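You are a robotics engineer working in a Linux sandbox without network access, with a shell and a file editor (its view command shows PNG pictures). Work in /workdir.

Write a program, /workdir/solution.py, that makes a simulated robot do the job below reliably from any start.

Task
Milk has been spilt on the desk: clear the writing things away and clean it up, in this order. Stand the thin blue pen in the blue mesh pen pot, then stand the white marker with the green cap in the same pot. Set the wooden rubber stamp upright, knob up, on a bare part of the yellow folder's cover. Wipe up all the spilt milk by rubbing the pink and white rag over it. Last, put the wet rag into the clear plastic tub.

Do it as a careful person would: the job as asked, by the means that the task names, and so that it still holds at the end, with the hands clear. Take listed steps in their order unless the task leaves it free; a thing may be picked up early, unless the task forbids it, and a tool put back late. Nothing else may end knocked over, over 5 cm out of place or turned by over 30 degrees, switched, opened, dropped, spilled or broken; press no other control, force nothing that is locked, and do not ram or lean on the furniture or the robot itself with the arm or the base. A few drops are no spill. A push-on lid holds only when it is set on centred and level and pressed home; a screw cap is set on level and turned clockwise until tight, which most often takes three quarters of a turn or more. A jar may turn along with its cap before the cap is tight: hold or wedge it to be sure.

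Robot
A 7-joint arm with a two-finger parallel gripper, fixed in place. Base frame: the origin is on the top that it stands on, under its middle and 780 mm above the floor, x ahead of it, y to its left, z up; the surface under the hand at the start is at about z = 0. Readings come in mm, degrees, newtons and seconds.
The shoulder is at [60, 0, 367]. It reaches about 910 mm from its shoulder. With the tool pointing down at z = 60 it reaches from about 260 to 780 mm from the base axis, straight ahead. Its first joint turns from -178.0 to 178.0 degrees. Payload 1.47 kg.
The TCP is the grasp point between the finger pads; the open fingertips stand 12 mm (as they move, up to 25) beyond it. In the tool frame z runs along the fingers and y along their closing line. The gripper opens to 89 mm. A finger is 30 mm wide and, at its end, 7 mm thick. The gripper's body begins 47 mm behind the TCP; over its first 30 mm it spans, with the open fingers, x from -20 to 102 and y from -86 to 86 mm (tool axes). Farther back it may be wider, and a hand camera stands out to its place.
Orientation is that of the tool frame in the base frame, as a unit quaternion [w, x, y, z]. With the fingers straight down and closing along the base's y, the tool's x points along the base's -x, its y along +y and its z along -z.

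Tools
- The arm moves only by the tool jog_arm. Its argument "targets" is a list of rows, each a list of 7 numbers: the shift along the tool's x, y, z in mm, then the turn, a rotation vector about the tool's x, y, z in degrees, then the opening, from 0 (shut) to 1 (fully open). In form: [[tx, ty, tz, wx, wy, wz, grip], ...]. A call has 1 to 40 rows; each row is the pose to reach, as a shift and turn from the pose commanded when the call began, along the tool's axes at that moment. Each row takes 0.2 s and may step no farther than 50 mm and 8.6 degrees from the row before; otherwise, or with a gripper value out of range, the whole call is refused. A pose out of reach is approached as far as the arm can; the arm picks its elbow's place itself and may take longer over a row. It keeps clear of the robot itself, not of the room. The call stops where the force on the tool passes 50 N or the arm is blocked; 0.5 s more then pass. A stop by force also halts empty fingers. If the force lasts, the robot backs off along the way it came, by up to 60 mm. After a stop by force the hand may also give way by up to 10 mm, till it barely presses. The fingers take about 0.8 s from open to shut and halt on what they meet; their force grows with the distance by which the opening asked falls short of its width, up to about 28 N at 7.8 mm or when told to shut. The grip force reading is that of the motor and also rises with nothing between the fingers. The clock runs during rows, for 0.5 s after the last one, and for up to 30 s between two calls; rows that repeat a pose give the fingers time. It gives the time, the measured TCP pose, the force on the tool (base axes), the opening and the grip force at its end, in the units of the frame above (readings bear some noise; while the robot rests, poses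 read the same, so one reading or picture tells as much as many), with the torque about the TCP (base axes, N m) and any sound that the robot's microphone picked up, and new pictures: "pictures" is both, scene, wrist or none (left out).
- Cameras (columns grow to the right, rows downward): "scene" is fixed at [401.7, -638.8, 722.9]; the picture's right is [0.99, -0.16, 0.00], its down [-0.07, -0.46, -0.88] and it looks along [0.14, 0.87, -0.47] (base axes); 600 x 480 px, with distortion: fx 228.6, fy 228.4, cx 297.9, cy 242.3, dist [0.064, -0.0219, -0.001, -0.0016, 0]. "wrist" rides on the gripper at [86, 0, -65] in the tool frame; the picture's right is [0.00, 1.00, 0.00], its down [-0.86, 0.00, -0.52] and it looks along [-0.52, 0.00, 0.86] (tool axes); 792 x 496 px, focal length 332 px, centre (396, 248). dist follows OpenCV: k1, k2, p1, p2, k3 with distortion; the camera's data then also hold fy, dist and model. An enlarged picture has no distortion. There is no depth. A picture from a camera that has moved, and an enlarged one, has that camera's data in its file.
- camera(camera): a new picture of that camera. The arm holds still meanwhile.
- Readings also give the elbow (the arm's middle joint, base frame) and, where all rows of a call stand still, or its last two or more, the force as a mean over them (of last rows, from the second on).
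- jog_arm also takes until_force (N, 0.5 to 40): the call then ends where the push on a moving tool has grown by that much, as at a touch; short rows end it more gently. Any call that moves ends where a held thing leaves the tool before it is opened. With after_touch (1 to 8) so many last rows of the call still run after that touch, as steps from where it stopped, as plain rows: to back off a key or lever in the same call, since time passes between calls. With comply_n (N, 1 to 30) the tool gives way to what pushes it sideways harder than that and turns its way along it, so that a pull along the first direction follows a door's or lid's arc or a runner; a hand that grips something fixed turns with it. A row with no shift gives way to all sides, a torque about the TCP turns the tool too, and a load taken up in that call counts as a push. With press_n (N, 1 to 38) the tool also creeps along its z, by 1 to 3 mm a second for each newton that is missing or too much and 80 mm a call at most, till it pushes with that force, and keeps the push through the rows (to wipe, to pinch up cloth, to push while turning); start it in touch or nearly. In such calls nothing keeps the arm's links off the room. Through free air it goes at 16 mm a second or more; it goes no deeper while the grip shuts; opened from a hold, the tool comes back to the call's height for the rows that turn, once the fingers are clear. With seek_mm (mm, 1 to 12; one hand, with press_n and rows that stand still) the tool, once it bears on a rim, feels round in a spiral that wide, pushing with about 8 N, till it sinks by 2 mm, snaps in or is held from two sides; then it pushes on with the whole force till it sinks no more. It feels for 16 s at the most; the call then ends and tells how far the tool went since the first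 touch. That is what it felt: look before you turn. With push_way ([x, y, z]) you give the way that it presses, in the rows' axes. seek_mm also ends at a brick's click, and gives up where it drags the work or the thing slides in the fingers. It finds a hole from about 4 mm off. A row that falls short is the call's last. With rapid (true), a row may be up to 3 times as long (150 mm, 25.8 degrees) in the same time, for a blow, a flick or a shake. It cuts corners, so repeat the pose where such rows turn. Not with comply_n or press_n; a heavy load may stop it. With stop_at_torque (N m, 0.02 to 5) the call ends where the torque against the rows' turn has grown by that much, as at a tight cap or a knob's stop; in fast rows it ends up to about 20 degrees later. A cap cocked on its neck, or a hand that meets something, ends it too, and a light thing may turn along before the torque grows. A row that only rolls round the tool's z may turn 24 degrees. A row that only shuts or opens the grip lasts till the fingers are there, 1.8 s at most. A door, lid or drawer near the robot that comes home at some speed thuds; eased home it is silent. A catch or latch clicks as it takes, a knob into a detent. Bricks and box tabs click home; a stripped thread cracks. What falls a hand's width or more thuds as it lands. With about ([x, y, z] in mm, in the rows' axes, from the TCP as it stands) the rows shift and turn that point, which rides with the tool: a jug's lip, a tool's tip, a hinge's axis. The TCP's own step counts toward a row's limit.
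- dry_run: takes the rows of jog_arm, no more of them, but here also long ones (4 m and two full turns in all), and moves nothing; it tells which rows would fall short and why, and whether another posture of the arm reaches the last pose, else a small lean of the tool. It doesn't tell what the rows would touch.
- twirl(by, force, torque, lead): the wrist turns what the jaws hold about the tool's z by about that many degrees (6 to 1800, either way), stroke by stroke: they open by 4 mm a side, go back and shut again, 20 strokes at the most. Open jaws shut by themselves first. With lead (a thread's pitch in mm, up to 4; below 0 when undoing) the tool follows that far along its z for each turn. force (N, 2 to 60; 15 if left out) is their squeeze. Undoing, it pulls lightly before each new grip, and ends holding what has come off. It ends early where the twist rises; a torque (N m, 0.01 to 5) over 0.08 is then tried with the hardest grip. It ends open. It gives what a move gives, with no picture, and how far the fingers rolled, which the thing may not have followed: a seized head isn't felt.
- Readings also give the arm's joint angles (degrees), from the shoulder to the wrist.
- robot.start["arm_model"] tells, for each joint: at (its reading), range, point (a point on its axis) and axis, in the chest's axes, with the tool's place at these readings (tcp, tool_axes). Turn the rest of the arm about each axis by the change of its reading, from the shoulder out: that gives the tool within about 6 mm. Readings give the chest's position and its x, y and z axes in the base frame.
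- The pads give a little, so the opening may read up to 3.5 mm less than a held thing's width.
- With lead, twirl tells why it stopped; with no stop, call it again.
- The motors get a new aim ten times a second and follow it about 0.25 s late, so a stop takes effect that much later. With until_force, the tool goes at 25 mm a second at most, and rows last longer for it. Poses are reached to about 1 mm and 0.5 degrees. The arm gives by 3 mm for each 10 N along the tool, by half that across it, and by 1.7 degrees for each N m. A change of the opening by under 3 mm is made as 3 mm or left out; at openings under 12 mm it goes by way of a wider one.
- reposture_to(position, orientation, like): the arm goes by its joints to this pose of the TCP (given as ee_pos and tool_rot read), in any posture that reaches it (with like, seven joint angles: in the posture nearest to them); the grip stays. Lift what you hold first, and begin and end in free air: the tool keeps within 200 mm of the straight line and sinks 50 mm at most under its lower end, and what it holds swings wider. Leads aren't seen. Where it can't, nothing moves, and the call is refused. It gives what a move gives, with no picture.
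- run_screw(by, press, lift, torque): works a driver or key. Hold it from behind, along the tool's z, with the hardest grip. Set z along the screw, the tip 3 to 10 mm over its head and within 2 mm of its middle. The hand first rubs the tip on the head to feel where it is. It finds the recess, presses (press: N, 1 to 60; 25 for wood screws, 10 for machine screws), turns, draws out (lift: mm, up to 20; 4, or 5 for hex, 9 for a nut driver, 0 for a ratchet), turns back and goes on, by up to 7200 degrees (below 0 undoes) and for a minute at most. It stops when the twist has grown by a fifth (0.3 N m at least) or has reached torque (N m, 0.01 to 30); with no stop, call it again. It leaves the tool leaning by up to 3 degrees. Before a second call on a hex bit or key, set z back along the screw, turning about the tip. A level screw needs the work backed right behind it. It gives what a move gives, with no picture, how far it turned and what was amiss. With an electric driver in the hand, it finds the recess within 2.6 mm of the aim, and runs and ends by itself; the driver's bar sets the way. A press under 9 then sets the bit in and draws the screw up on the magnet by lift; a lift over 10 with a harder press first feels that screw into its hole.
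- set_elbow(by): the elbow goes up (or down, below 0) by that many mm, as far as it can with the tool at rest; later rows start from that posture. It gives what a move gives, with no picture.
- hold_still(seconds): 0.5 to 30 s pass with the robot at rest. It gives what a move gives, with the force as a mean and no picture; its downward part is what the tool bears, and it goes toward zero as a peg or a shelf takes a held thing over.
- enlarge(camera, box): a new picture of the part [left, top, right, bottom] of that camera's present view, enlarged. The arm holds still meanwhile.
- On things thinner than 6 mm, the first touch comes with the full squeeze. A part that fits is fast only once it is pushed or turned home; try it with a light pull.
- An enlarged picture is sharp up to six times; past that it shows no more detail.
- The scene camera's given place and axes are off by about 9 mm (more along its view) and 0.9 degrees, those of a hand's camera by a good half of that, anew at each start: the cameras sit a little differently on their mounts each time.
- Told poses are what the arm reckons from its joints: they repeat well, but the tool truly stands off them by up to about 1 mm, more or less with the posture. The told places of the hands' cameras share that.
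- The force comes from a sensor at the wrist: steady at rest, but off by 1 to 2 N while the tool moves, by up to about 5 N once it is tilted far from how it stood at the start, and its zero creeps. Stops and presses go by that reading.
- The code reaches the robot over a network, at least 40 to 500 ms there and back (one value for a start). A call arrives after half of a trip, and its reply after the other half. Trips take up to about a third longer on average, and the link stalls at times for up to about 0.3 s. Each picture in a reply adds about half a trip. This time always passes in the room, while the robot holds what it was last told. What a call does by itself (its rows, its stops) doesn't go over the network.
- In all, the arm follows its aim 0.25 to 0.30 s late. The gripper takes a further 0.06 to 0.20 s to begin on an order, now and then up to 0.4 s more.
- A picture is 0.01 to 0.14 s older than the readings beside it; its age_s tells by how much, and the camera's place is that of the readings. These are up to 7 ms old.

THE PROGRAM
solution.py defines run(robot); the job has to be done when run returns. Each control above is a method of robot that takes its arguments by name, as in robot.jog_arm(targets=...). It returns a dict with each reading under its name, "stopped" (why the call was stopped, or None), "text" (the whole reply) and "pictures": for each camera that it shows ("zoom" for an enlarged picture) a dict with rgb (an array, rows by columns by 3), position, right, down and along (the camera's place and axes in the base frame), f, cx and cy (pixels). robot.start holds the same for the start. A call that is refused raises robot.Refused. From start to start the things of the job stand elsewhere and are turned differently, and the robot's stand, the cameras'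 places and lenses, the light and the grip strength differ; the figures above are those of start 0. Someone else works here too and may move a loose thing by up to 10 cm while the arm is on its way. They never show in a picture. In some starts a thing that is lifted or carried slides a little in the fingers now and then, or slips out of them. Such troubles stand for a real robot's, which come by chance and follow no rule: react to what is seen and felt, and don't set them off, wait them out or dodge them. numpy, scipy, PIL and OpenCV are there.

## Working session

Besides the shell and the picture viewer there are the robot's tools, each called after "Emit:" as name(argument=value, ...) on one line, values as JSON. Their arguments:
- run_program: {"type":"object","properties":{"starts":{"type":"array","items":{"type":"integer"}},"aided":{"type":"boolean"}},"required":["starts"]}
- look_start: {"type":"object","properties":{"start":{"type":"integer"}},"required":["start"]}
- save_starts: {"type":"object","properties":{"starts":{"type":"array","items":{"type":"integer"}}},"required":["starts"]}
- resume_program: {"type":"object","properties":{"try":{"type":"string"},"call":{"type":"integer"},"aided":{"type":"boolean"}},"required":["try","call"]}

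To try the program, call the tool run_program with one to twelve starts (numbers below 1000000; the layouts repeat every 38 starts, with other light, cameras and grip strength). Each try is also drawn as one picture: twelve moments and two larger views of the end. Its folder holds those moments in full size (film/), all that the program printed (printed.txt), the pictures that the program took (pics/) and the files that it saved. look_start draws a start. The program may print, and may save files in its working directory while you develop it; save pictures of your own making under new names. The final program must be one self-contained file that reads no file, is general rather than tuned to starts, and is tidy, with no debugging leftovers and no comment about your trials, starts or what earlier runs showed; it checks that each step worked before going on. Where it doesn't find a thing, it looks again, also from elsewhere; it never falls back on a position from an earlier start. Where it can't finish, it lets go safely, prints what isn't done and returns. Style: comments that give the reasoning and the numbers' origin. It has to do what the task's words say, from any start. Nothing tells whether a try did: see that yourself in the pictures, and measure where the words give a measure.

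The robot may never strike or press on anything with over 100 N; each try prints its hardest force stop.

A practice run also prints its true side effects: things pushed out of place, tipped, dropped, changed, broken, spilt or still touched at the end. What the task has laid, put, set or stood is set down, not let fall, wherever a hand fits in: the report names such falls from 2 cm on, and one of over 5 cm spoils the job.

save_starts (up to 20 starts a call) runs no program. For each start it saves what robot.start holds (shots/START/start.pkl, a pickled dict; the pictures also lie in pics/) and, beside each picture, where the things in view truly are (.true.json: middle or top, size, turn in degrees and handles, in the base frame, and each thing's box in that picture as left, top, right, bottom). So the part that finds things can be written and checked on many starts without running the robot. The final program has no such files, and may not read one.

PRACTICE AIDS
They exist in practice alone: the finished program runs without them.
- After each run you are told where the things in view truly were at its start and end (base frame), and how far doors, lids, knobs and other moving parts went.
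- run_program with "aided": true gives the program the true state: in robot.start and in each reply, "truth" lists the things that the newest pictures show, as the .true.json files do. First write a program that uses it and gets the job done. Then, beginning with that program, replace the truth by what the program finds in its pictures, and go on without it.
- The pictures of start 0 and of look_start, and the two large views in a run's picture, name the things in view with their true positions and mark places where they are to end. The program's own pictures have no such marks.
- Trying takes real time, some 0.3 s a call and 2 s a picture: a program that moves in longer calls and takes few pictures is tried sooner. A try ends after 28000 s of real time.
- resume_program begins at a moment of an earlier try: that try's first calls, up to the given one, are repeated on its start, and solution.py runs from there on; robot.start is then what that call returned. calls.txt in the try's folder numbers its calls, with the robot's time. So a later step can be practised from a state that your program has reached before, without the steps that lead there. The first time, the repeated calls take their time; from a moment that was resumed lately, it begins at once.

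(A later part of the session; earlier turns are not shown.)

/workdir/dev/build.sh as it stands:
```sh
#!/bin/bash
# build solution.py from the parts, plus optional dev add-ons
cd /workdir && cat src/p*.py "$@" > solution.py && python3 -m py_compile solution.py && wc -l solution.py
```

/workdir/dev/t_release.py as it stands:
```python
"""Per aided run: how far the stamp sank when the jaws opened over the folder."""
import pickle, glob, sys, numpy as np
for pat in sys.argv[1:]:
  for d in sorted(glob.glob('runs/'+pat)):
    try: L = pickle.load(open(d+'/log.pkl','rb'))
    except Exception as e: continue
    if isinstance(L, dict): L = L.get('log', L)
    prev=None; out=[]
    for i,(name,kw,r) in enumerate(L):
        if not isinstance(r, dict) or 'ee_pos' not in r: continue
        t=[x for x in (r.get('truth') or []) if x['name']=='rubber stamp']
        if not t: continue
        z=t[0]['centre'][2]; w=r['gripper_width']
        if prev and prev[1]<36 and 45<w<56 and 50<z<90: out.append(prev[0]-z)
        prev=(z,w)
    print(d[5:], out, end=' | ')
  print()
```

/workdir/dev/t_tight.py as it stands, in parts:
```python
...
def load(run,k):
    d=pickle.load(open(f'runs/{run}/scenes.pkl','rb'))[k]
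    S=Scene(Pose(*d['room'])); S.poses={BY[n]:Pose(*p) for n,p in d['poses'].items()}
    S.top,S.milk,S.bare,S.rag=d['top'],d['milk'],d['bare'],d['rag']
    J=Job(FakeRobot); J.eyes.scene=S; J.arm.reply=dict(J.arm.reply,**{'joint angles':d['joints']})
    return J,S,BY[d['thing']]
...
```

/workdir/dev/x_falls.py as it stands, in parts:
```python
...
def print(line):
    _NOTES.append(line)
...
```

Emit:
run_program(starts=[5076,5082,5073,5083,5085,5089], aided=true)

```text
start 5076: the program ran to its end; ended at 159 s after 107 calls; force stops 0; side effects: none; picture: runs/059_start5076/film.png
truly, at the start (base frame, mm): pen middle [735.0, -91.0, 5.0], turned 162.0 degrees; pen pot middle [474.0, -77.0, 49.0], turned -7.0 degrees; marker pen middle [629.0, 85.0, 9.0], turned -47.0 degrees; rubber stamp middle [364.0, -41.0, 39.0], turned 101.0 degrees; yellow folder middle [553.0, 370.0, 25.0], turned 6.0 degrees; pink rag middle [817.0, 219.0, 8.0], its own corners [[751.0, 137.0, 1.0], [873.0, 185.0, 1.0], [892.0, 296.0, 5.0], [740.0, 297.0, 1.0]], 46% lying open; clear tub middle [470.0, 87.0, 30.0], turned -74.0 degrees; computer case middle [275.0, 544.0, 145.0], turned -5.0 degrees; top paper sheet middle [485.0, 339.0, 26.0], its own corners [[399.0, 224.0, 14.0], [594.0, 244.0, 16.0], [572.0, 454.0, 37.0], [377.0, 433.0, 35.0]], 100% lying open; middle paper sheet middle [485.0, 340.0, 26.0], its own corners [[402.0, 222.0, 14.0], [596.0, 248.0, 17.0], [567.0, 458.0, 37.0], [373.0, 431.0, 35.0]], 100% lying open; bottom paper sheet middle [487.0, 338.0, 25.0], its own corners [[396.0, 226.0, 14.0], [592.0, 239.0, 15.0], [578.0, 450.0, 36.0], [382.0, 436.0, 35.0]], 100% lying open; far lead connector middle [351.0, 349.0, 9.0],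 turned -92.0 degrees; video lead middle [446.0, 307.0, 4.0]; yellow folder cover middle [553.0, 371.0, 27.0], turned to -0.0 degrees (shut 0.0, open 178.0); near video lead plug middle [319.0, 337.0, 8.0], turned -98.0 degrees; upper blue folder cover middle [555.0, 339.0, 21.0], turned to -0.0 degrees (shut 0.0, open 178.0)
truly, at the end (base frame, mm): pen middle [735.0, -91.0, 5.0], turned 162.0 degrees; pen pot middle [474.0, -77.0, 49.0], turned -7.0 degrees; marker pen middle [629.0, 85.0, 9.0], turned -47.0 degrees; rubber stamp middle [646.0, 302.0, 60.0], turned -13.0 degrees; yellow folder middle [553.0, 370.0, 25.0], turned 6.0 degrees; pink rag middle [817.0, 219.0, 8.0], its own corners [[751.0, 137.0, 1.0], [873.0, 185.0, 1.0], [892.0, 296.0, 5.0], [740.0, 297.0, 1.0]], 46% lying open; clear tub middle [470.0, 87.0, 30.0], turned -74.0 degrees; upper blue folder cover middle [555.0, 339.0, 21.0], turned to -0.0 degrees (shut 0.0, open 178.0); yellow folder cover middle [553.0, 371.0, 27.0], turned to -0.0 degrees (shut 0.0, open 178.0); lower blue folder cover middle [562.0, 324.0, 16.0], turned to -0.0 degrees (shut 0.0, open 178.0); upper blue folder middle [555.0, 338.0, 19.0], turned 4.0 degrees; lower blue folder middle [562.0, 323.0, 14.0], turned 4.0 degrees; top paper sheet middle [486.0, 339.0, 26.0], its own corners [[399.0, 224.0, 14.0], [594.0, 244.0, 16.0], [572.0, 454.0, 37.0], [377.0, 433.0, 35.0]], 100% lying open; bottom paper sheet middle [487.0, 338.0, 25.0], its own corners [[396.0, 226.0, 14.0], [592.0, 239.0, 15.0], [578.0, 450.0, 36.0], [382.0, 436.0, 35.0]], 100% lying open; middle paper sheet middle [485.0, 340.0, 26.0], its own corners [[402.0, 222.0, 14.0], [596.0, 248.0, 17.0], [567.0, 457.0, 37.0], [373.0, 431.0, 35.0]],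 100% lying open; keyboard cord middle [680.0, 388.0, 9.0]
truly, parts that move: yellow folder cover turns from 0 (shut) to 178 (open) degrees: -0 at the start, -0 to -0 on the way, -0 at the end; upper blue folder cover turns from 0 (shut) to 178 (open) degrees: -0 at the start, -0 to -0 on the way, -0 at the end; right monitor screen turns from 0 (shut) to 16 (open) degrees: -0 at the start, -0 to -0 on the way, -0 at the end; computer power button slides from 0 (shut) to 2 (open) mm: -0 at the start, -0 to -0 on the way, -0 at the end; lower blue folder cover turns from 0 (shut) to 178 (open) degrees: -0 at the start, -0 to -0 on the way, -0 at the end; left key slides from 0 (shut) to 3 (open) mm: -0 at the start, -0 to -0 on the way, -0 at the end; down key slides from 0 (shut) to 3 (open) mm: -0 at the start, -0 to -0 on the way, -0 at the end; right ctrl key slides from 0 (shut) to 3 (open) mm: 0 at the start, 0 to 0 on the way, 0 at the end
Trying again: the pen is no longer where it was
The steps: True

start 5082: the program ran to its end; ended at 152 s after 100 calls; force stops 0; side effects: none; picture: runs/059_start5082/film.png
truly, at the start (base frame, mm): pen middle [569.0, 435.0, 5.0], turned -153.0 degrees; pen pot middle [405.0, 432.0, 49.0], turned -59.0 degrees; marker pen middle [262.0, 453.0, 9.0], turned -143.0 degrees; rubber stamp middle [163.0, 158.0, 39.0], turned 51.0 degrees; yellow folder middle [129.0, 653.0, 25.0], turned 51.0 degrees; pink rag middle [423.0, 732.0, 8.0], its own corners [[434.0, 628.0, 1.0], [486.0, 748.0, 1.0], [421.0, 840.0, 5.0], [313.0, 733.0, 1.0]], 46% lying open; clear tub middle [281.0, 270.0, 30.0], turned -10.0 degrees
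truly, at the end (base frame, mm): pen middle [569.0, 435.0, 5.0], turned -153.0 degrees; pen pot middle [405.0, 432.0, 49.0], turned -59.0 degrees; marker pen middle [262.0, 453.0, 9.0], turned -143.0 degrees; rubber stamp middle [250.0, 691.0, 61.0], turned -134.0 degrees; yellow folder middle [129.0, 653.0, 25.0], turned 51.0 degrees; pink rag middle [423.0, 732.0, 8.0], its own corners [[434.0, 628.0, 1.0], [486.0, 748.0, 1.0], [421.0, 840.0, 5.0], [313.0, 733.0, 1.0]], 46% lying open; clear tub middle [281.0, 270.0, 30.0], turned -10.0 degrees; right ctrl key middle [236.0, 781.0, 16.0], slid to 0.0 (shut 0.0, open 3.0); lower blue folder cover middle [169.0, 627.0, 16.0], turned to -0.0 degrees (shut 0.0, open 178.0); lower blue folder middle [169.0, 626.0, 14.0], turned 49.0 degrees; keyboard cord middle [206.0, 755.0, 9.0]; upper blue folder cover middle [153.0, 632.0, 21.0], turned to -0.0 degrees (shut 0.0, open 178.0); left key middle [257.0, 801.0, 16.0], slid to -0.0 (shut 0.0, open 3.0); upper blue folder middle [154.0, 632.0, 19.0], turned 49.0 degrees; right shift key middle [215.0, 786.0, 16.0], slid to -0.0 (shut 0.0, open 3.0); down key middle [270.0, 815.0, 16.0], slid to -0.0 (shut 0.0, open 3.0)
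truly, parts that move: computer power button slides from 0 (shut) to 2 (open) mm: -0 at the start, -0 to -0 on the way, -0 at the end; lower blue folder cover turns from 0 (shut) to 178 (open) degrees: -0 at the start, -0 to -0 on the way, -0 at the end; upper blue folder cover turns from 0 (shut) to 178 (open) degrees: -0 at the start, -0 to -0 on the way, -0 at the end; yellow folder cover turns from 0 (shut) to 178 (open) degrees: -0 at the start, -0 to -0 on the way, -0 at the end; left key slides from 0 (shut) to 3 (open) mm: -0 at the start, -0 to -0 on the way, -0 at the end; down key slides from 0 (shut) to 3 (open) mm: -0 at the start, -0 to -0 on the way, -0 at the end; right ctrl key slides from 0 (shut) to 3 (open) mm: -0 at the start, -0 to -0 on the way, 0 at the end; right shift key slides from 0 (shut) to 3 (open) mm: -0 at the start, -0 to -0 on the way, -0 at the end
Trying again: the pen is no longer where it was
The steps: True

start 5073: the program ran to its end; ended at 94 s after 60 calls; force stops 0; side effects: none; picture: runs/059_start5073/film.png
truly, at the start (base frame, mm): pen middle [502.0, -589.0, 5.0], turned -40.0 degrees; pen pot middle [226.0, -353.0, 49.0], turned 49.0 degrees; marker pen middle [533.0, -378.0, 9.0], turned 133.0 degrees; rubber stamp middle [155.0, -184.0, 39.0], turned -118.0 degrees; yellow folder middle [653.0, -129.0, 25.0], turned -39.0 degrees; pink rag middle [732.0, -422.0, 8.0], its own corners [[628.0, -434.0, 1.0], [748.0, -486.0, 1.0], [840.0, -421.0, 5.0], [733.0, -313.0, 1.0]], 46% lying open; clear tub middle [359.0, -385.0, 30.0], turned -41.0 degrees
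truly, at the end (base frame, mm): pen middle [502.0, -589.0, 5.0], turned -40.0 degrees; pen pot middle [226.0, -353.0, 49.0], turned 49.0 degrees; marker pen middle [533.0, -378.0, 9.0], turned 133.0 degrees; rubber stamp middle [701.0, -255.0, 62.0], turned 1.0 degrees; yellow folder middle [653.0, -129.0, 25.0], turned -39.0 degrees; pink rag middle [732.0, -422.0, 8.0], its own corners [[628.0, -434.0, 1.0], [748.0, -486.0, 1.0], [840.0, -421.0, 5.0], [733.0, -313.0, 1.0]], 46% lying open; clear tub middle [359.0, -385.0, 30.0], turned -41.0 degrees; right monitor screen middle [875.0, -98.0, 193.0], turned to -0.0 degrees (shut 0.0, open 16.0); right ctrl key middle [781.0, -236.0, 16.0], slid to 0.0 (shut 0.0, open 3.0); upper blue folder cover middle [633.0, -153.0, 21.0], turned to -0.0 degrees (shut 0.0, open 178.0); lower blue folder cover middle [627.0, -168.0, 16.0], turned to -0.0 degrees (shut 0.0, open 178.0); keyboard cord middle [755.0, -206.0, 9.0]; yellow folder cover middle [653.0, -128.0, 27.0], turned to -0.0 degrees (shut 0.0, open 178.0); upper blue folder middle [632.0, -153.0, 19.0], turned -41.0 degrees; lower blue folder middle [626.0, -169.0, 14.0], turned -41.0 degrees; right shift key middle [786.0, -214.0, 16.0], slid to -0.0 (shut 0.0, open 3.0)
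truly, parts that move: computer power button slides from 0 (shut) to 2 (open) mm: -0 at the start, -0 to -0 on the way, -0 at the end; lower blue folder cover turns from 0 (shut) to 178 (open) degrees: -0 at the start, -0 to -0 on the way, -0 at the end; upper blue folder cover turns from 0 (shut) to 178 (open) degrees: -0 at the start, -0 to -0 on the way, -0 at the end; yellow folder cover turns from 0 (shut) to 178 (open) degrees: -0 at the start, -0 to -0 on the way, -0 at the end; right ctrl key slides from 0 (shut) to 3 (open) mm: -0 at the start, -0 to -0 on the way, 0 at the end; left key slides from 0 (shut) to 3 (open) mm: -0 at the start, -0 to -0 on the way, -0 at the end; down key slides from 0 (shut) to 3 (open) mm: -0 at the start, -0 to -0 on the way, -0 at the end; right shift key slides from 0 (shut) to 3 (open) mm: -0 at the start, -0 to -0 on the way, -0 at the end
The steps: True

start 5083: the program ran to its end; ended at 112 s after 77 calls; force stops 0; side effects: none; picture: runs/059_start5083/film.png
truly, at the start (base frame, mm): pen middle [715.0, -95.0, 5.0], turned 0.0 degrees; pen pot middle [605.0, -65.0, 49.0], turned 0.0 degrees; marker pen middle [706.0, 46.0, 9.0], turned 100.0 degrees; rubber stamp middle [397.0, 77.0, 39.0], turned 169.0 degrees; yellow folder middle [603.0, 370.0, 25.0], turned 6.0 degrees; pink rag middle [867.0, 219.0, 8.0], its own corners [[801.0, 137.0, 1.0], [923.0, 185.0, 1.0], [942.0, 296.0, 5.0], [790.0, 297.0, 1.0]], 46% lying open; clear tub middle [268.0, 13.0, 30.0], turned -93.0 degrees
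truly, at the end (base frame, mm): pen middle [715.0, -95.0, 5.0], turned 0.0 degrees; pen pot middle [605.0, -65.0, 49.0], turned 0.0 degrees; marker pen middle [706.0, 46.0, 9.0], turned 100.0 degrees; rubber stamp middle [699.0, 310.0, 61.0], turned 145.0 degrees; yellow folder middle [603.0, 370.0, 25.0], turned 6.0 degrees; pink rag middle [867.0, 219.0, 8.0], its own corners [[801.0, 137.0, 1.0], [923.0, 185.0, 1.0], [942.0, 296.0, 5.0], [790.0, 297.0, 1.0]], 46% lying open; clear tub middle [268.0, 13.0, 30.0], turned -93.0 degrees; lower blue folder cover middle [612.0, 324.0, 16.0], turned to -0.0 degrees (shut 0.0, open 178.0); upper blue folder cover middle [605.0, 339.0, 21.0], turned to -0.0 degrees (shut 0.0, open 178.0); lower blue folder middle [613.0, 323.0, 14.0], turned 4.0 degrees; upper blue folder middle [606.0, 338.0, 19.0], turned 4.0 degrees; top paper sheet middle [536.0, 339.0, 26.0], its own corners [[449.0, 224.0, 14.0], [644.0, 244.0, 16.0], [622.0, 454.0, 37.0], [427.0, 433.0, 36.0]], 100% lying open; bottom paper sheet middle [537.0, 338.0, 25.0], its own corners [[446.0, 226.0, 14.0], [642.0, 239.0, 15.0], [628.0, 450.0, 36.0], [432.0, 436.0, 35.0]], 100% lying open; middle paper sheet middle [535.0, 340.0, 26.0], its own corners [[452.0, 222.0, 14.0], [646.0, 248.0, 17.0], [617.0, 457.0, 37.0], [423.0, 431.0, 35.0]], 100% lying open; yellow folder cover middle [603.0, 371.0, 27.0], turned to -0.0 degrees (shut 0.0, open 178.0); video lead middle [496.0, 307.0, 4.0]
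truly, parts that move: computer power button slides from 0 (shut) to 2 (open) mm: -0 at the start, -0 to -0 on the way, -0 at the end; lower blue folder cover turns from 0 (shut) to 178 (open) degrees: -0 at the start, -0 to -0 on the way, -0 at the end; upper blue folder cover turns from 0 (shut) to 178 (open) degrees: -0 at the start, -0 to -0 on the way, -0 at the end; yellow folder cover turns from 0 (shut) to 178 (open) degrees: -0 at the start, -0 to -0 on the way, -0 at the end; left key slides from 0 (shut) to 3 (open) mm: -0 at the start, -0 to -0 on the way, -0 at the end; down key slides from 0 (shut) to 3 (open) mm: -0 at the start, -0 to -0 on the way, -0 at the end; right ctrl key slides from 0 (shut) to 3 (open) mm: 0 at the start, 0 to 0 on the way, 0 at the end; right shift key slides from 0 (shut) to 3 (open) mm: -0 at the start, -0 to -0 on the way, -0 at the end
The steps: True

start 5085: the program ran to its end; ended at 135 s after 80 calls; force stops 0; side effects: none; picture: runs/059_start5085/film.png
truly, at the start (base frame, mm): pen middle [441.0, -549.0, 5.0], turned 118.0 degrees; pen pot middle [284.0, -420.0, 49.0], turned -118.0 degrees; marker pen middle [462.0, -384.0, 9.0], turned 70.0 degrees; rubber stamp middle [185.0, -145.0, 39.0], turned -166.0 degrees; yellow folder middle [653.0, -129.0, 25.0], turned -39.0 degrees; pink rag middle [732.0, -422.0, 8.0], its own corners [[628.0, -434.0, 1.0], [748.0, -486.0, 1.0], [840.0, -421.0, 5.0], [733.0, -313.0, 1.0]], 46% lying open; clear tub middle [352.0, -271.0, 30.0], turned -125.0 degrees; near lead plug middle [372.0, -6.0, 20.0], turned 80.0 degrees; near power lead middle [341.0, -7.0, 6.0]; crumpled plastic bag middle [359.0, -11.0, 4.0], its own corners [[225.0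, 0.0, 7.0], [365.0, -126.0, 0.0], [492.0, -26.0, 1.0], [350.0, 114.0, 0.0]], 80% lying open; small bubble wrap scrap middle [367.0, 78.0, 18.0], its own corners [[319.0, 51.0, 10.0], [391.0, 27.0, 29.0], [415.0, 105.0, 7.0], [341.0, 127.0, 3.0]], 95% lying open; near lead connector middle [379.0, 52.0, 9.0], turned -129.0 degrees; near video lead plug middle [464.0, 13.0, 8.0], turned -143.0 degrees; computer case middle [579.0, 191.0, 145.0], turned -50.0 degrees; far lead connector middle [495.0, -2.0, 9.0], turned -137.0 degrees; video lead middle [533.0, -98.0, 4.0]
truly, at the end (base frame, mm): pen middle [441.0, -549.0, 5.0], turned 118.0 degrees; pen pot middle [284.0, -420.0, 49.0], turned -118.0 degrees; marker pen middle [462.0, -384.0, 9.0], turned 70.0 degrees; rubber stamp middle [682.0, -240.0, 61.0], turned -19.0 degrees; yellow folder middle [653.0, -129.0, 25.0], turned -39.0 degrees; pink rag middle [732.0, -422.0, 8.0], its own corners [[628.0, -434.0, 1.0], [748.0, -486.0, 1.0], [840.0, -421.0, 5.0], [733.0, -312.0, 1.0]], 46% lying open; clear tub middle [352.0, -271.0, 30.0], turned -125.0 degrees; right monitor screen middle [875.0, -98.0, 193.0], turned to -0.0 degrees (shut 0.0, open 16.0); right ctrl key middle [781.0, -236.0, 16.0], slid to 0.0 (shut 0.0, open 3.0); right shift key middle [786.0, -214.0, 16.0], slid to -0.0 (shut 0.0, open 3.0); keyboard cord middle [755.0, -206.0, 9.0]; left key middle [802.0, -256.0, 16.0], slid to -0.0 (shut 0.0, open 3.0); yellow folder cover middle [653.0, -128.0, 27.0], turned to -0.0 degrees (shut 0.0, open 178.0); enter key middle [803.0, -204.0, 16.0], slid to -0.0 (shut 0.0, open 3.0); upper blue folder cover middle [633.0, -153.0, 21.0], turned to -0.0 degrees (shut 0.0, open 178.0); lower blue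 folder cover middle [627.0, -168.0, 16.0], turned to -0.0 degrees (shut 0.0, open 178.0)
truly, parts that move: computer power button slides from 0 (shut) to 2 (open) mm: -0 at the start, -0 to -0 on the way, -0 at the end; lower blue folder cover turns from 0 (shut) to 178 (open) degrees: -0 at the start, -0 to -0 on the way, -0 at the end; upper blue folder cover turns from 0 (shut) to 178 (open) degrees: -0 at the start, -0 to -0 on the way, -0 at the end; yellow folder cover turns from 0 (shut) to 178 (open) degrees: -0 at the start, -0 to -0 on the way, -0 at the end; right ctrl key slides from 0 (shut) to 3 (open) mm: -0 at the start, -0 to 0.3 on the way, 0 at the end; up key slides from 0 (shut) to 3 (open) mm: -0 at the start, -0 to -0 on the way, -0 at the end; right key slides from 0 (shut) to 3 (open) mm: -0 at the start, -0 to -0 on the way, -0 at the end; left key slides from 0 (shut) to 3 (open) mm: -0 at the start, -0 to -0 on the way, -0 at the end
The steps: True

start 5089: the program ran to its end; ended at 148 s after 75 calls; force stops 0; side effects: none; picture: runs/059_start5089/film.png
truly, at the start (base frame, mm): pen middle [697.0, -78.0, 5.0], turned 130.0 degrees; pen pot middle [416.0, -83.0, 49.0], turned 53.0 degrees; marker pen middle [574.0, 94.0, 9.0], turned -44.0 degrees; rubber stamp middle [157.0, -10.0, 39.0], turned 82.0 degrees; yellow folder middle [553.0, 370.0, 25.0], turned 6.0 degrees; pink rag middle [817.0, 219.0, 8.0], its own corners [[751.0, 137.0, 1.0], [873.0, 185.0, 1.0], [892.0, 296.0, 5.0], [740.0, 297.0, 1.0]], 46% lying open; clear tub middle [450.0, 70.0, 30.0], turned 0.0 degrees; computer case middle [275.0, 544.0, 145.0], turned -5.0 degrees; top paper sheet middle [485.0, 339.0, 26.0],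 its own corners [[399.0, 224.0, 14.0], [594.0, 244.0, 16.0], [572.0, 454.0, 37.0], [377.0, 433.0, 35.0]], 100% lying open; middle paper sheet middle [485.0, 340.0, 26.0], its own corners [[402.0, 222.0, 14.0], [596.0, 248.0, 17.0], [567.0, 458.0, 37.0], [373.0, 431.0, 35.0]], 100% lying open; bottom paper sheet middle [487.0, 338.0, 25.0], its own corners [[396.0, 226.0, 14.0], [592.0, 239.0, 15.0], [578.0, 450.0, 36.0], [382.0, 436.0, 35.0]], 100% lying open; far lead connector middle [351.0, 349.0, 9.0], turned -92.0 degrees; near video lead plug middle [319.0, 337.0, 8.0], turned -98.0 degrees; far lead plug middle [325.0, 429.0, 20.0], turned 150.0 degrees; video lead middle [446.0, 307.0, 4.0]; far power lead middle [304.0, 420.0, 6.0]
truly, at the end (base frame, mm): pen middle [697.0, -78.0, 5.0], turned 130.0 degrees; pen pot middle [416.0, -83.0, 49.0], turned 53.0 degrees; marker pen middle [574.0, 94.0, 9.0], turned -44.0 degrees; rubber stamp middle [643.0, 308.0, 61.0], turned -121.0 degrees; yellow folder middle [553.0, 370.0, 25.0], turned 6.0 degrees; pink rag middle [817.0, 219.0, 8.0], its own corners [[751.0, 137.0, 1.0], [873.0, 185.0, 1.0], [892.0, 296.0, 5.0], [740.0, 298.0, 1.0]], 46% lying open; clear tub middle [450.0, 70.0, 30.0], turned 0.0 degrees; lower blue folder cover middle [562.0, 324.0, 16.0], turned to -0.0 degrees (shut 0.0, open 178.0); upper blue folder cover middle [555.0, 339.0, 21.0], turned to -0.0 degrees (shut 0.0, open 178.0); top paper sheet middle [485.0, 339.0, 26.0], its own corners [[399.0, 224.0, 14.0], [594.0, 244.0, 16.0], [572.0, 454.0, 37.0], [377.0, 433.0, 36.0]], 100% lying open; bottom paper sheet middle [487.0, 337.0, 25.0], its own corners [[396.0, 226.0, 14.0], [592.0, 239.0, 15.0], [578.0, 449.0, 36.0], [382.0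, 436.0, 35.0]], 100% lying open; middle paper sheet middle [485.0, 340.0, 26.0], its own corners [[402.0, 222.0, 14.0], [596.0, 248.0, 17.0], [567.0, 457.0, 37.0], [373.0, 431.0, 35.0]], 100% lying open; lower blue folder middle [562.0, 323.0, 14.0], turned 4.0 degrees; upper blue folder middle [555.0, 338.0, 19.0], turned 4.0 degrees; yellow folder cover middle [553.0, 371.0, 27.0], turned to -0.0 degrees (shut 0.0, open 178.0); video lead middle [446.0, 307.0, 4.0]
truly, parts that move: right monitor screen turns from 0 (shut) to 16 (open) degrees: -0 at the start, -0 to -0 on the way, -0 at the end; computer power button slides from 0 (shut) to 2 (open) mm: -0 at the start, -0 to -0 on the way, -0 at the end; lower blue folder cover turns from 0 (shut) to 178 (open) degrees: -0 at the start, -0 to -0 on the way, -0 at the end; upper blue folder cover turns from 0 (shut) to 178 (open) degrees: -0 at the start, -0 to -0 on the way, -0 at the end; yellow folder cover turns from 0 (shut) to 178 (open) degrees: -0 at the start, -0 to -0 on the way, -0 at the end; left key slides from 0 (shut) to 3 (open) mm: -0 at the start, -0 to -0 on the way, -0 at the end; down key slides from 0 (shut) to 3 (open) mm: -0 at the start, -0 to -0 on the way, -0 at the end; right ctrl key slides from 0 (shut) to 3 (open) mm: 0 at the start, 0 to 0 on the way, 0 at the end
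The steps: True
```

```bash
cd /workdir && python dev/t_release.py '059_*'; for s in 5076 5082 5073 5083 5085 5089; do echo $s; tac runs/059_start$s/log.txt | sed '/== put/q' | tac | grep -E "jog_arm [56] |hold_st" | sed -E 's/.*(jog_arm [56]|hold).* ([0-9.]+) ?\] F\[ *[-0-9.]+ +[-0-9.]+ +([-0-9.]+) ?\].*/\1 \2:\3/; s/jog_arm 6 //; s/jog_arm 5 /L/; s/hold /h/' | tr '\n' ' '; echo; done; grep "fit stamp" runs/059_*/log.txt | tail -20 | cut -c1-160
```

```text
059_start5073 [6.0] | 059_start5076 [4.0] | 059_start5082 [2.0] | 059_start5083 [1.0] | 059_start5085 [1.0] | 059_start5089 [2.0] | 
5076
113.1:0.2 h112.8:0.2 112.3:0.3 112.3:0.3 111.3:0.2 110.9:0.2 110.4:-0.1 110.:0.1 109.5:0.2 109.:0.3 108.5:0.5 108.:0.4 107.7:-0.1 107.1:0.1 105.8:-0.1 105.6:0.1 104.9:0.1 104.7:-0.1 104.3:0.1 102.8:0. 102.8:0.2 102.3:0.2 101.8:0.3 101.2:0. 100.8:0.2 100.3:0.4 99.4:-0.1 99.:0.2 98.7:0.2 98.1:0.3 97.8:0.8 h97.8:0.9 L100.2:-0.1 h100.3:-0.1 L97.9:-0.1 167.8:0.2 
5082
105.9:-0.6 h106.1:-0.6 105.7:-0.8 105.3:-0.7 103.8:-0.8 103.8:-0.9 103.4:-0.8 102.4:-0.7 102.3:-0.7 101.6:-0.6 101.2:-0.9 100.3:-0.8 100.2:-0.7 99.:-0.7 99.:-0.8 98.2:-0.6 98.:-0.7 97.4:-0.8 97.:-0.7 96.7:-0.2 h96.7:-0.3 L99.2:-0.7 h99.1:-0.7 L97.:-0.7 165.6:-0.5 
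5073
103.7:-0.4 h103.5:-0.6 102.7:-0.4 102.2:0.1 h102.2:0. L104.9:-0.6 h104.9:-0.6 L103.:-0.2 172.5:0. 
5083
103.7:-0.3 h103.4:-0.3 103.3:-0.6 103.1:-0.5 102.6:-0.4 101.8:-0.5 101.4:-0.7 100.9:-0.6 99.8:-0.7 99.5:-0.8 99.:-0.7 98.8:-0.4 98.5:-0.4 98.1:-0.6 97.6:-0.6 96.2:-0.6 96.1:-0.5 95.8:-0.5 95.7:-0.4 94.7:0.1 h94.6:0.2 L97.5:-0.6 h97.5:-0.4 L95.1:-0.3 164.8:-0.1 
5085
107.3:-0.1 h106.9:-0.2 106.7:-0.2 105.6:-0.2 105.1:-0.2 104.4:-0.2 104.2:-0.4 103.6:-0.3 103.5:-0.3 102.1:-0.1 102.1:-0.4 100.9:-0.2 100.9:-0.4 100.6:-0.2 99.3:-0.2 99.2:-0.1 98.7:-0.1 97.8:-0.4 97.9:-0.1 97.:-0.3 96.8:-0.3 96.5:-0.2 95.7:0.4 h95.7:0.4 L98.4:-0.6 h98.4:-0.5 L96.2:-0.3 166.:-0.1 
5089
102.1:-0.9 h102.1:-0.9 101.9:-0.9 101.4:-0.9 100.4:-0.8 100.6:-1. 100.3:-1. 98.9:-1. 98.6:-1. 98.1:-1. 97.8:-0.8 97.5:-0.9 97.1:-0.9 95.8:-0.9 95.7:-1.1 95.4:-0.9 94.9:-1. 94.7:-0.8 94.1:0.3 h93.9:0.3 L96.7:-1.1 h96.7:-1.1 L94.6:-0.9 163.8:-0.7 
runs/059_start5073/log.txt:      fit stamp 6v 0.74 at [ 155.6 -184.6   39. ] z[0.0, 0.0, 1.0] err [ 0.6 -0.6  0. ] 1.6s
runs/059_start5073/log.txt:      fit stamp 3v 0.73 at [ 699.9 -253.    56.4] z[-0.08, -0.06, 1.0] err [-1.1  2.  -5.6] 1.0s
runs/059_start5076/log.txt:      fit stamp 6v 0.70 at [363.2 -40.7  39. ] z[0.0, 0.0, 1.0] err [-0.8  0.3 -0. ] 1.6s
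runs/059_start5076/log.txt:      fit stamp 3v 0.74 at [646.1 300.6  59.4] z[-0.02, -0.09, 1.0] err [ 0.1 -1.4 -0.6] 1.2s
runs/059_start5082/log.txt:      fit stamp 6v 0.68 at [163.7 156.8  39. ] z[0.0, 0.0, 1.0] err [ 0.7 -1.2 -0. ] 1.6s
runs/059_start5082/log.txt:      fit stamp 3v 0.80 at [251.1 688.7  62.2] z[0.07, -0.05, 1.0] err [ 1.1 -2.3  1.2] 1.2s
runs/059_start5083/log.txt:      fit stamp 6v 0.70 at [396.9  76.4  39. ] z[0.0, 0.0, 1.0] err [-0.1 -0.6 -0. ] 1.7s
runs/059_start5083/log.txt:      fit stamp 3v 0.82 at [698.2 309.3  61.5] z[0.01, -0.09, 1.0] err [-0.8 -0.7  0.5] 1.0s
runs/059_start5085/log.txt:      fit stamp 6v 0.71 at [ 186.3 -145.    39. ] z[0.0, 0.0, 1.0] err [ 1.3 -0.   0. ] 1.7s
runs/059_start5085/log.txt:      fit stamp 3v 0.79 at [ 682.  -240.4   59.8] z[-0.07, -0.06, 1.0] err [-0.  -0.4 -1.2] 0.9s
runs/059_start5089/log.txt:      fit stamp 6v 0.72 at [157.2 -11.1  39. ] z[0.0, 0.0, 1.0] err [ 0.2 -1.1 -0. ] 1.7s
runs/059_start5089/log.txt:      fit stamp 3v 0.79 at [641.7 305.2  63.2] z[-0.01, -0.1, 0.99] err [-1.3 -2.8  2.2] 1.0s
```

```bash
cd /workdir && tac runs/059_start5073/log.txt | sed '/== take/q' | tac | cut -c1-170 | head -60; python - <<'EOF'
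import pickle
L=pickle.load(open('runs/059_start5073/log.pkl','rb'))
for i,(n,kw,r) in enumerate(L):
    if isinstance(r,dict) and i>=38 and i<=54:
        t=[x for x in (r.get('truth') or []) if x['name']=='rubber stamp']
        if t: print(i,n,{k:v for k,v in t[0].items() if k not in('name','boxes','box')})
EOF
```

```text
== take stamp 
== choose_grip stamp 
      cost 0.1 opening 53.0 tilt 30 joints [-51.  -1.   0. 157. -16.  52. -13.]
   20 t37 jog_arm 1  [ 316.8 -194.   333.6] F[ 0.   0.1 -0.1] w52.7  
   21 t40 repostu   [ 161.8 -187.4  185.3] F[ 0.7 -0.4 -0.4] w52.7  
   22 dry_run 
   23 camera 
   24 enlarge 
   25 t44 jog_arm 2 {'until_force': 5} [ 161.5 -187.   128. ] F[ 0.1 -0.2 -0.4] w52.7  
   26 camera 
   27 enlarge 
   28 t47 hold_st  {'seconds': 0.5} [ 161.5 -186.9  128.1] F[-0.1 -0.2 -0.5] w52.7  
   29 t50 jog_arm 11 {'until_force': 5} [ 161.6 -187.6   76.6] F[ 0.   0.1 -0.5] w52.7  
   30 t51 jog_arm 4 {'until_force': 3.5} [ 161.3 -187.5   73.2] F[ 0.1  0.1 -0.2] w52.7  
   31 t53 hold_st  {'seconds': 0.5} [ 161.3 -187.4   73.2] F[ 0.1  0.3 -0.3] w52.7  
   32 t54 jog_arm 1  [ 161.3 -187.4   73.2] F[ 0.3  0.4 -0.1] w30.9  
   33 dry_run 
      TRUTH rubber stamp [155.0, -185.0, 39.0] -> [155.0, -184.0, 94.0]
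   34 t56 jog_arm 4  [ 161.8 -186.9  128.5] F[ 0.  -0.1 -1. ] w30.9  
   35 camera 
   36 enlarge 
      grip stamp [11.3  0.  32.9] z[-0.49, -0.0, -0.87] [(0.45, 0.8), (0.11, 0.12)] truth [10.5  0.4 33.7]
== put  folder
   37 dry_run 
      TRUTH rubber stamp [155.0, -184.0, 94.0] -> [702.0, -253.0, 95.0]
   38 t63 jog_arm 22  [ 699.8 -248.4  129.5] F[-0.3  0.2 -0.5] w30.9  
   39 camera 
   40 enlarge 
      grip stamp [11.3  0.  32.9] z[-0.49, -0.0, -0.87] [(0.44, 0.8), (0.58, 0.42)] truth [10.4 -0.1 33.3]
   41 t66 jog_arm 1  [ 699.6 -249.7  131.4] F[-0.2  0.2 -0.4] w30.9  
      TRUTH rubber stamp [702.0, -254.0, 97.0] -> [703.0, -254.0, 69.0]
   42 t68 jog_arm 6 {'until_force': 5} [ 700.2 -249.4  103.7] F[-0.4  0.3 -0.4] w30.9  
   43 t69 hold_st  {'seconds': 1.0} [ 700.2 -249.4  103.5] F[-0.2  0.1 -0.6] w30.9  
   44 t71 jog_arm 6  [ 700.  -249.3  102.7] F[-0.1  0.2 -0.4] w30.9  
   45 t73 jog_arm 6  [ 699.9 -249.2  102.2] F[-0.2  0.1  0.1] w30.9  
   46 t75 hold_st  {'seconds': 1.0} [ 699.9 -249.2  102.2] F[-0.2  0.2  0. ] w30.9  
   47 t77 jog_arm 5  [ 700.  -249.5  104.9] F[-0.1 -0.1 -0.6] w30.9  
   48 t78 hold_st  {'seconds': 1.0} [ 700.  -249.5  104.9] F[-0.1  0.  -0.6] w30.9  
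   49 t80 jog_arm 5  [ 700.  -249.4  103. ] F[-0.2 -0.1 -0.2] w30.9  
   50 enlarge 
      TRUTH rubber stamp [703.0, -254.0, 68.0] -> [701.0, -255.0, 62.0]
   51 t82 jog_arm 1  [ 700.2 -249.2  102.8] F[-0.2  0.   0. ] w51.3  
   52 t84 jog_arm 6  [ 699.6 -249.6  172.5] F[-0.2  0.3  0. ] w51.3  
   53 t86 jog_arm 1  [ 700.1 -249.2  172.4] F[-0.1  0.   0.2] w88.7  
   54 t87 repostu   [ 699.7 -214.3  390.1] F[ 0.2 -0.2  0.5] w88.7  
   55 t88 repostu   [ 657.7 -199.   252.5] F[-0.5 -0.2  0.2] w88.7  
   56 camera 
   57 t90 repostu   [ 657.4 -299.9  251.7] F[-0.7 -0.9  0.4] w88.7  
   58 camera 
   59 t93 repostu   [ 685.  -249.9  263.1] F[-0.2 -0.3  0.2] w88.7  
   60 camera 
      fit stamp 3v 0.73 at [ 699.9 -253.    56.4] z[-0.08, -0.06, 1.0] err [-1.1  2.  -5.6] 1.0s
The steps: True
cpu 16.628649938
38 jog_arm {'centre': [702.0, -253.0, 95.0], 'size': [62.0, 32.0, 78.0], 'yaw': 1.0, 'tilt': 6, 'foot_top_z': [53.0, 137.0], 'handles': [[701.0, -255.0, 117.0]]}
39 camera {'centre': [702.0, -253.0, 95.0], 'size': [62.0, 32.0, 78.0], 'yaw': 1.0, 'tilt': 6, 'foot_top_z': [53.0, 137.0], 'handles': [[701.0, -255.0, 117.0]]}
40 enlarge {'centre': [702.0, -253.0, 95.0], 'size': [62.0, 32.0, 78.0], 'yaw': 1.0, 'tilt': 6, 'foot_top_z': [53.0, 137.0], 'handles': [[701.0, -255.0, 117.0]]}
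41 jog_arm {'centre': [702.0, -254.0, 97.0], 'size': [62.0, 32.0, 78.0], 'yaw': 1.0, 'tilt': 6, 'foot_top_z': [55.0, 139.0], 'handles': [[701.0, -256.0, 119.0]]}
42 jog_arm {'centre': [703.0, -254.0, 69.0], 'size': [62.0, 32.0, 78.0], 'yaw': 1.0, 'tilt': 6, 'foot_top_z': [27.0, 111.0], 'handles': [[702.0, -256.0, 91.0]]}
43 hold_still {'centre': [703.0, -254.0, 69.0], 'size': [62.0, 32.0, 78.0], 'yaw': 1.0, 'tilt': 6, 'foot_top_z': [27.0, 111.0], 'handles': [[702.0, -256.0, 91.0]]}
44 jog_arm {'centre': [703.0, -254.0, 68.0], 'size': [62.0, 32.0, 78.0], 'yaw': 1.0, 'tilt': 6, 'foot_top_z': [26.0, 110.0], 'handles': [[701.0, -256.0, 90.0]]}
45 jog_arm {'centre': [703.0, -254.0, 68.0], 'size': [62.0, 32.0, 78.0], 'yaw': 1.0, 'tilt': 6, 'foot_top_z': [26.0, 110.0], 'handles': [[701.0, -256.0, 89.0]]}
46 hold_still {'centre': [703.0, -254.0, 68.0], 'size': [62.0, 32.0, 78.0], 'yaw': 1.0, 'tilt': 6, 'foot_top_z': [26.0, 110.0], 'handles': [[701.0, -256.0, 89.0]]}
47 jog_arm {'centre': [703.0, -254.0, 71.0], 'size': [62.0, 32.0, 78.0], 'yaw': 1.0, 'tilt': 6, 'foot_top_z': [28.0, 113.0], 'handles': [[701.0, -256.0, 92.0]]}
48 hold_still {'centre': [703.0, -254.0, 71.0], 'size': [62.0, 32.0, 78.0], 'yaw': 1.0, 'tilt': 6, 'foot_top_z': [29.0, 113.0], 'handles': [[701.0, -256.0, 92.0]]}
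49 jog_arm {'centre': [703.0, -254.0, 68.0], 'size': [62.0, 32.0, 78.0], 'yaw': 1.0, 'tilt': 6, 'foot_top_z': [26.0, 110.0], 'handles': [[701.0, -256.0, 90.0]]}
50 enlarge {'centre': [703.0, -254.0, 68.0], 'size': [62.0, 32.0, 78.0], 'yaw': 1.0, 'tilt': 6, 'foot_top_z': [26.0, 110.0], 'handles': [[701.0, -256.0, 90.0]]}
51 jog_arm {'centre': [701.0, -255.0, 62.0], 'size': [62.0, 32.0, 78.0], 'yaw': 1.0, 'tilt': 6, 'foot_top_z': [20.0, 104.0], 'handles': [[700.0, -256.0, 83.0]]}
52 jog_arm {'centre': [701.0, -255.0, 62.0], 'size': [62.0, 32.0, 78.0], 'yaw': 1.0, 'tilt': 6, 'foot_top_z': [20.0, 104.0], 'handles': [[700.0, -256.0, 83.0]]}
53 jog_arm {'centre': [701.0, -255.0, 62.0], 'size': [62.0, 32.0, 78.0], 'yaw': 1.0, 'tilt': 6, 'foot_top_z': [20.0, 104.0], 'handles': [[700.0, -256.0, 83.0]]}
54 reposture_to {'centre': [701.0, -255.0, 62.0], 'size': [62.0, 32.0, 78.0], 'yaw': 1.0, 'tilt': 6, 'foot_top_z': [20.0, 104.0], 'handles': [[700.0, -256.0, 83.0]]}
```

```bash
cd /workdir && dev/build.sh && python dev/tidy.py && cp solution.py bak/solution_v9.py && cp -r src bak/src16 && md5sum solution.py && grep -c "development add-on" solution.py
```

```text
2520 solution.py
unused arg into_tub rag
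unused arg into_tub grip
unused arg rag_aside rag
unused arg rag_aside grip
2521 lines; Counter()
2472         """Tries a step until it has been seen to work; tells whether it did.
3ed3902bda07018263b93d6c8cd1393c  solution.py
0
```

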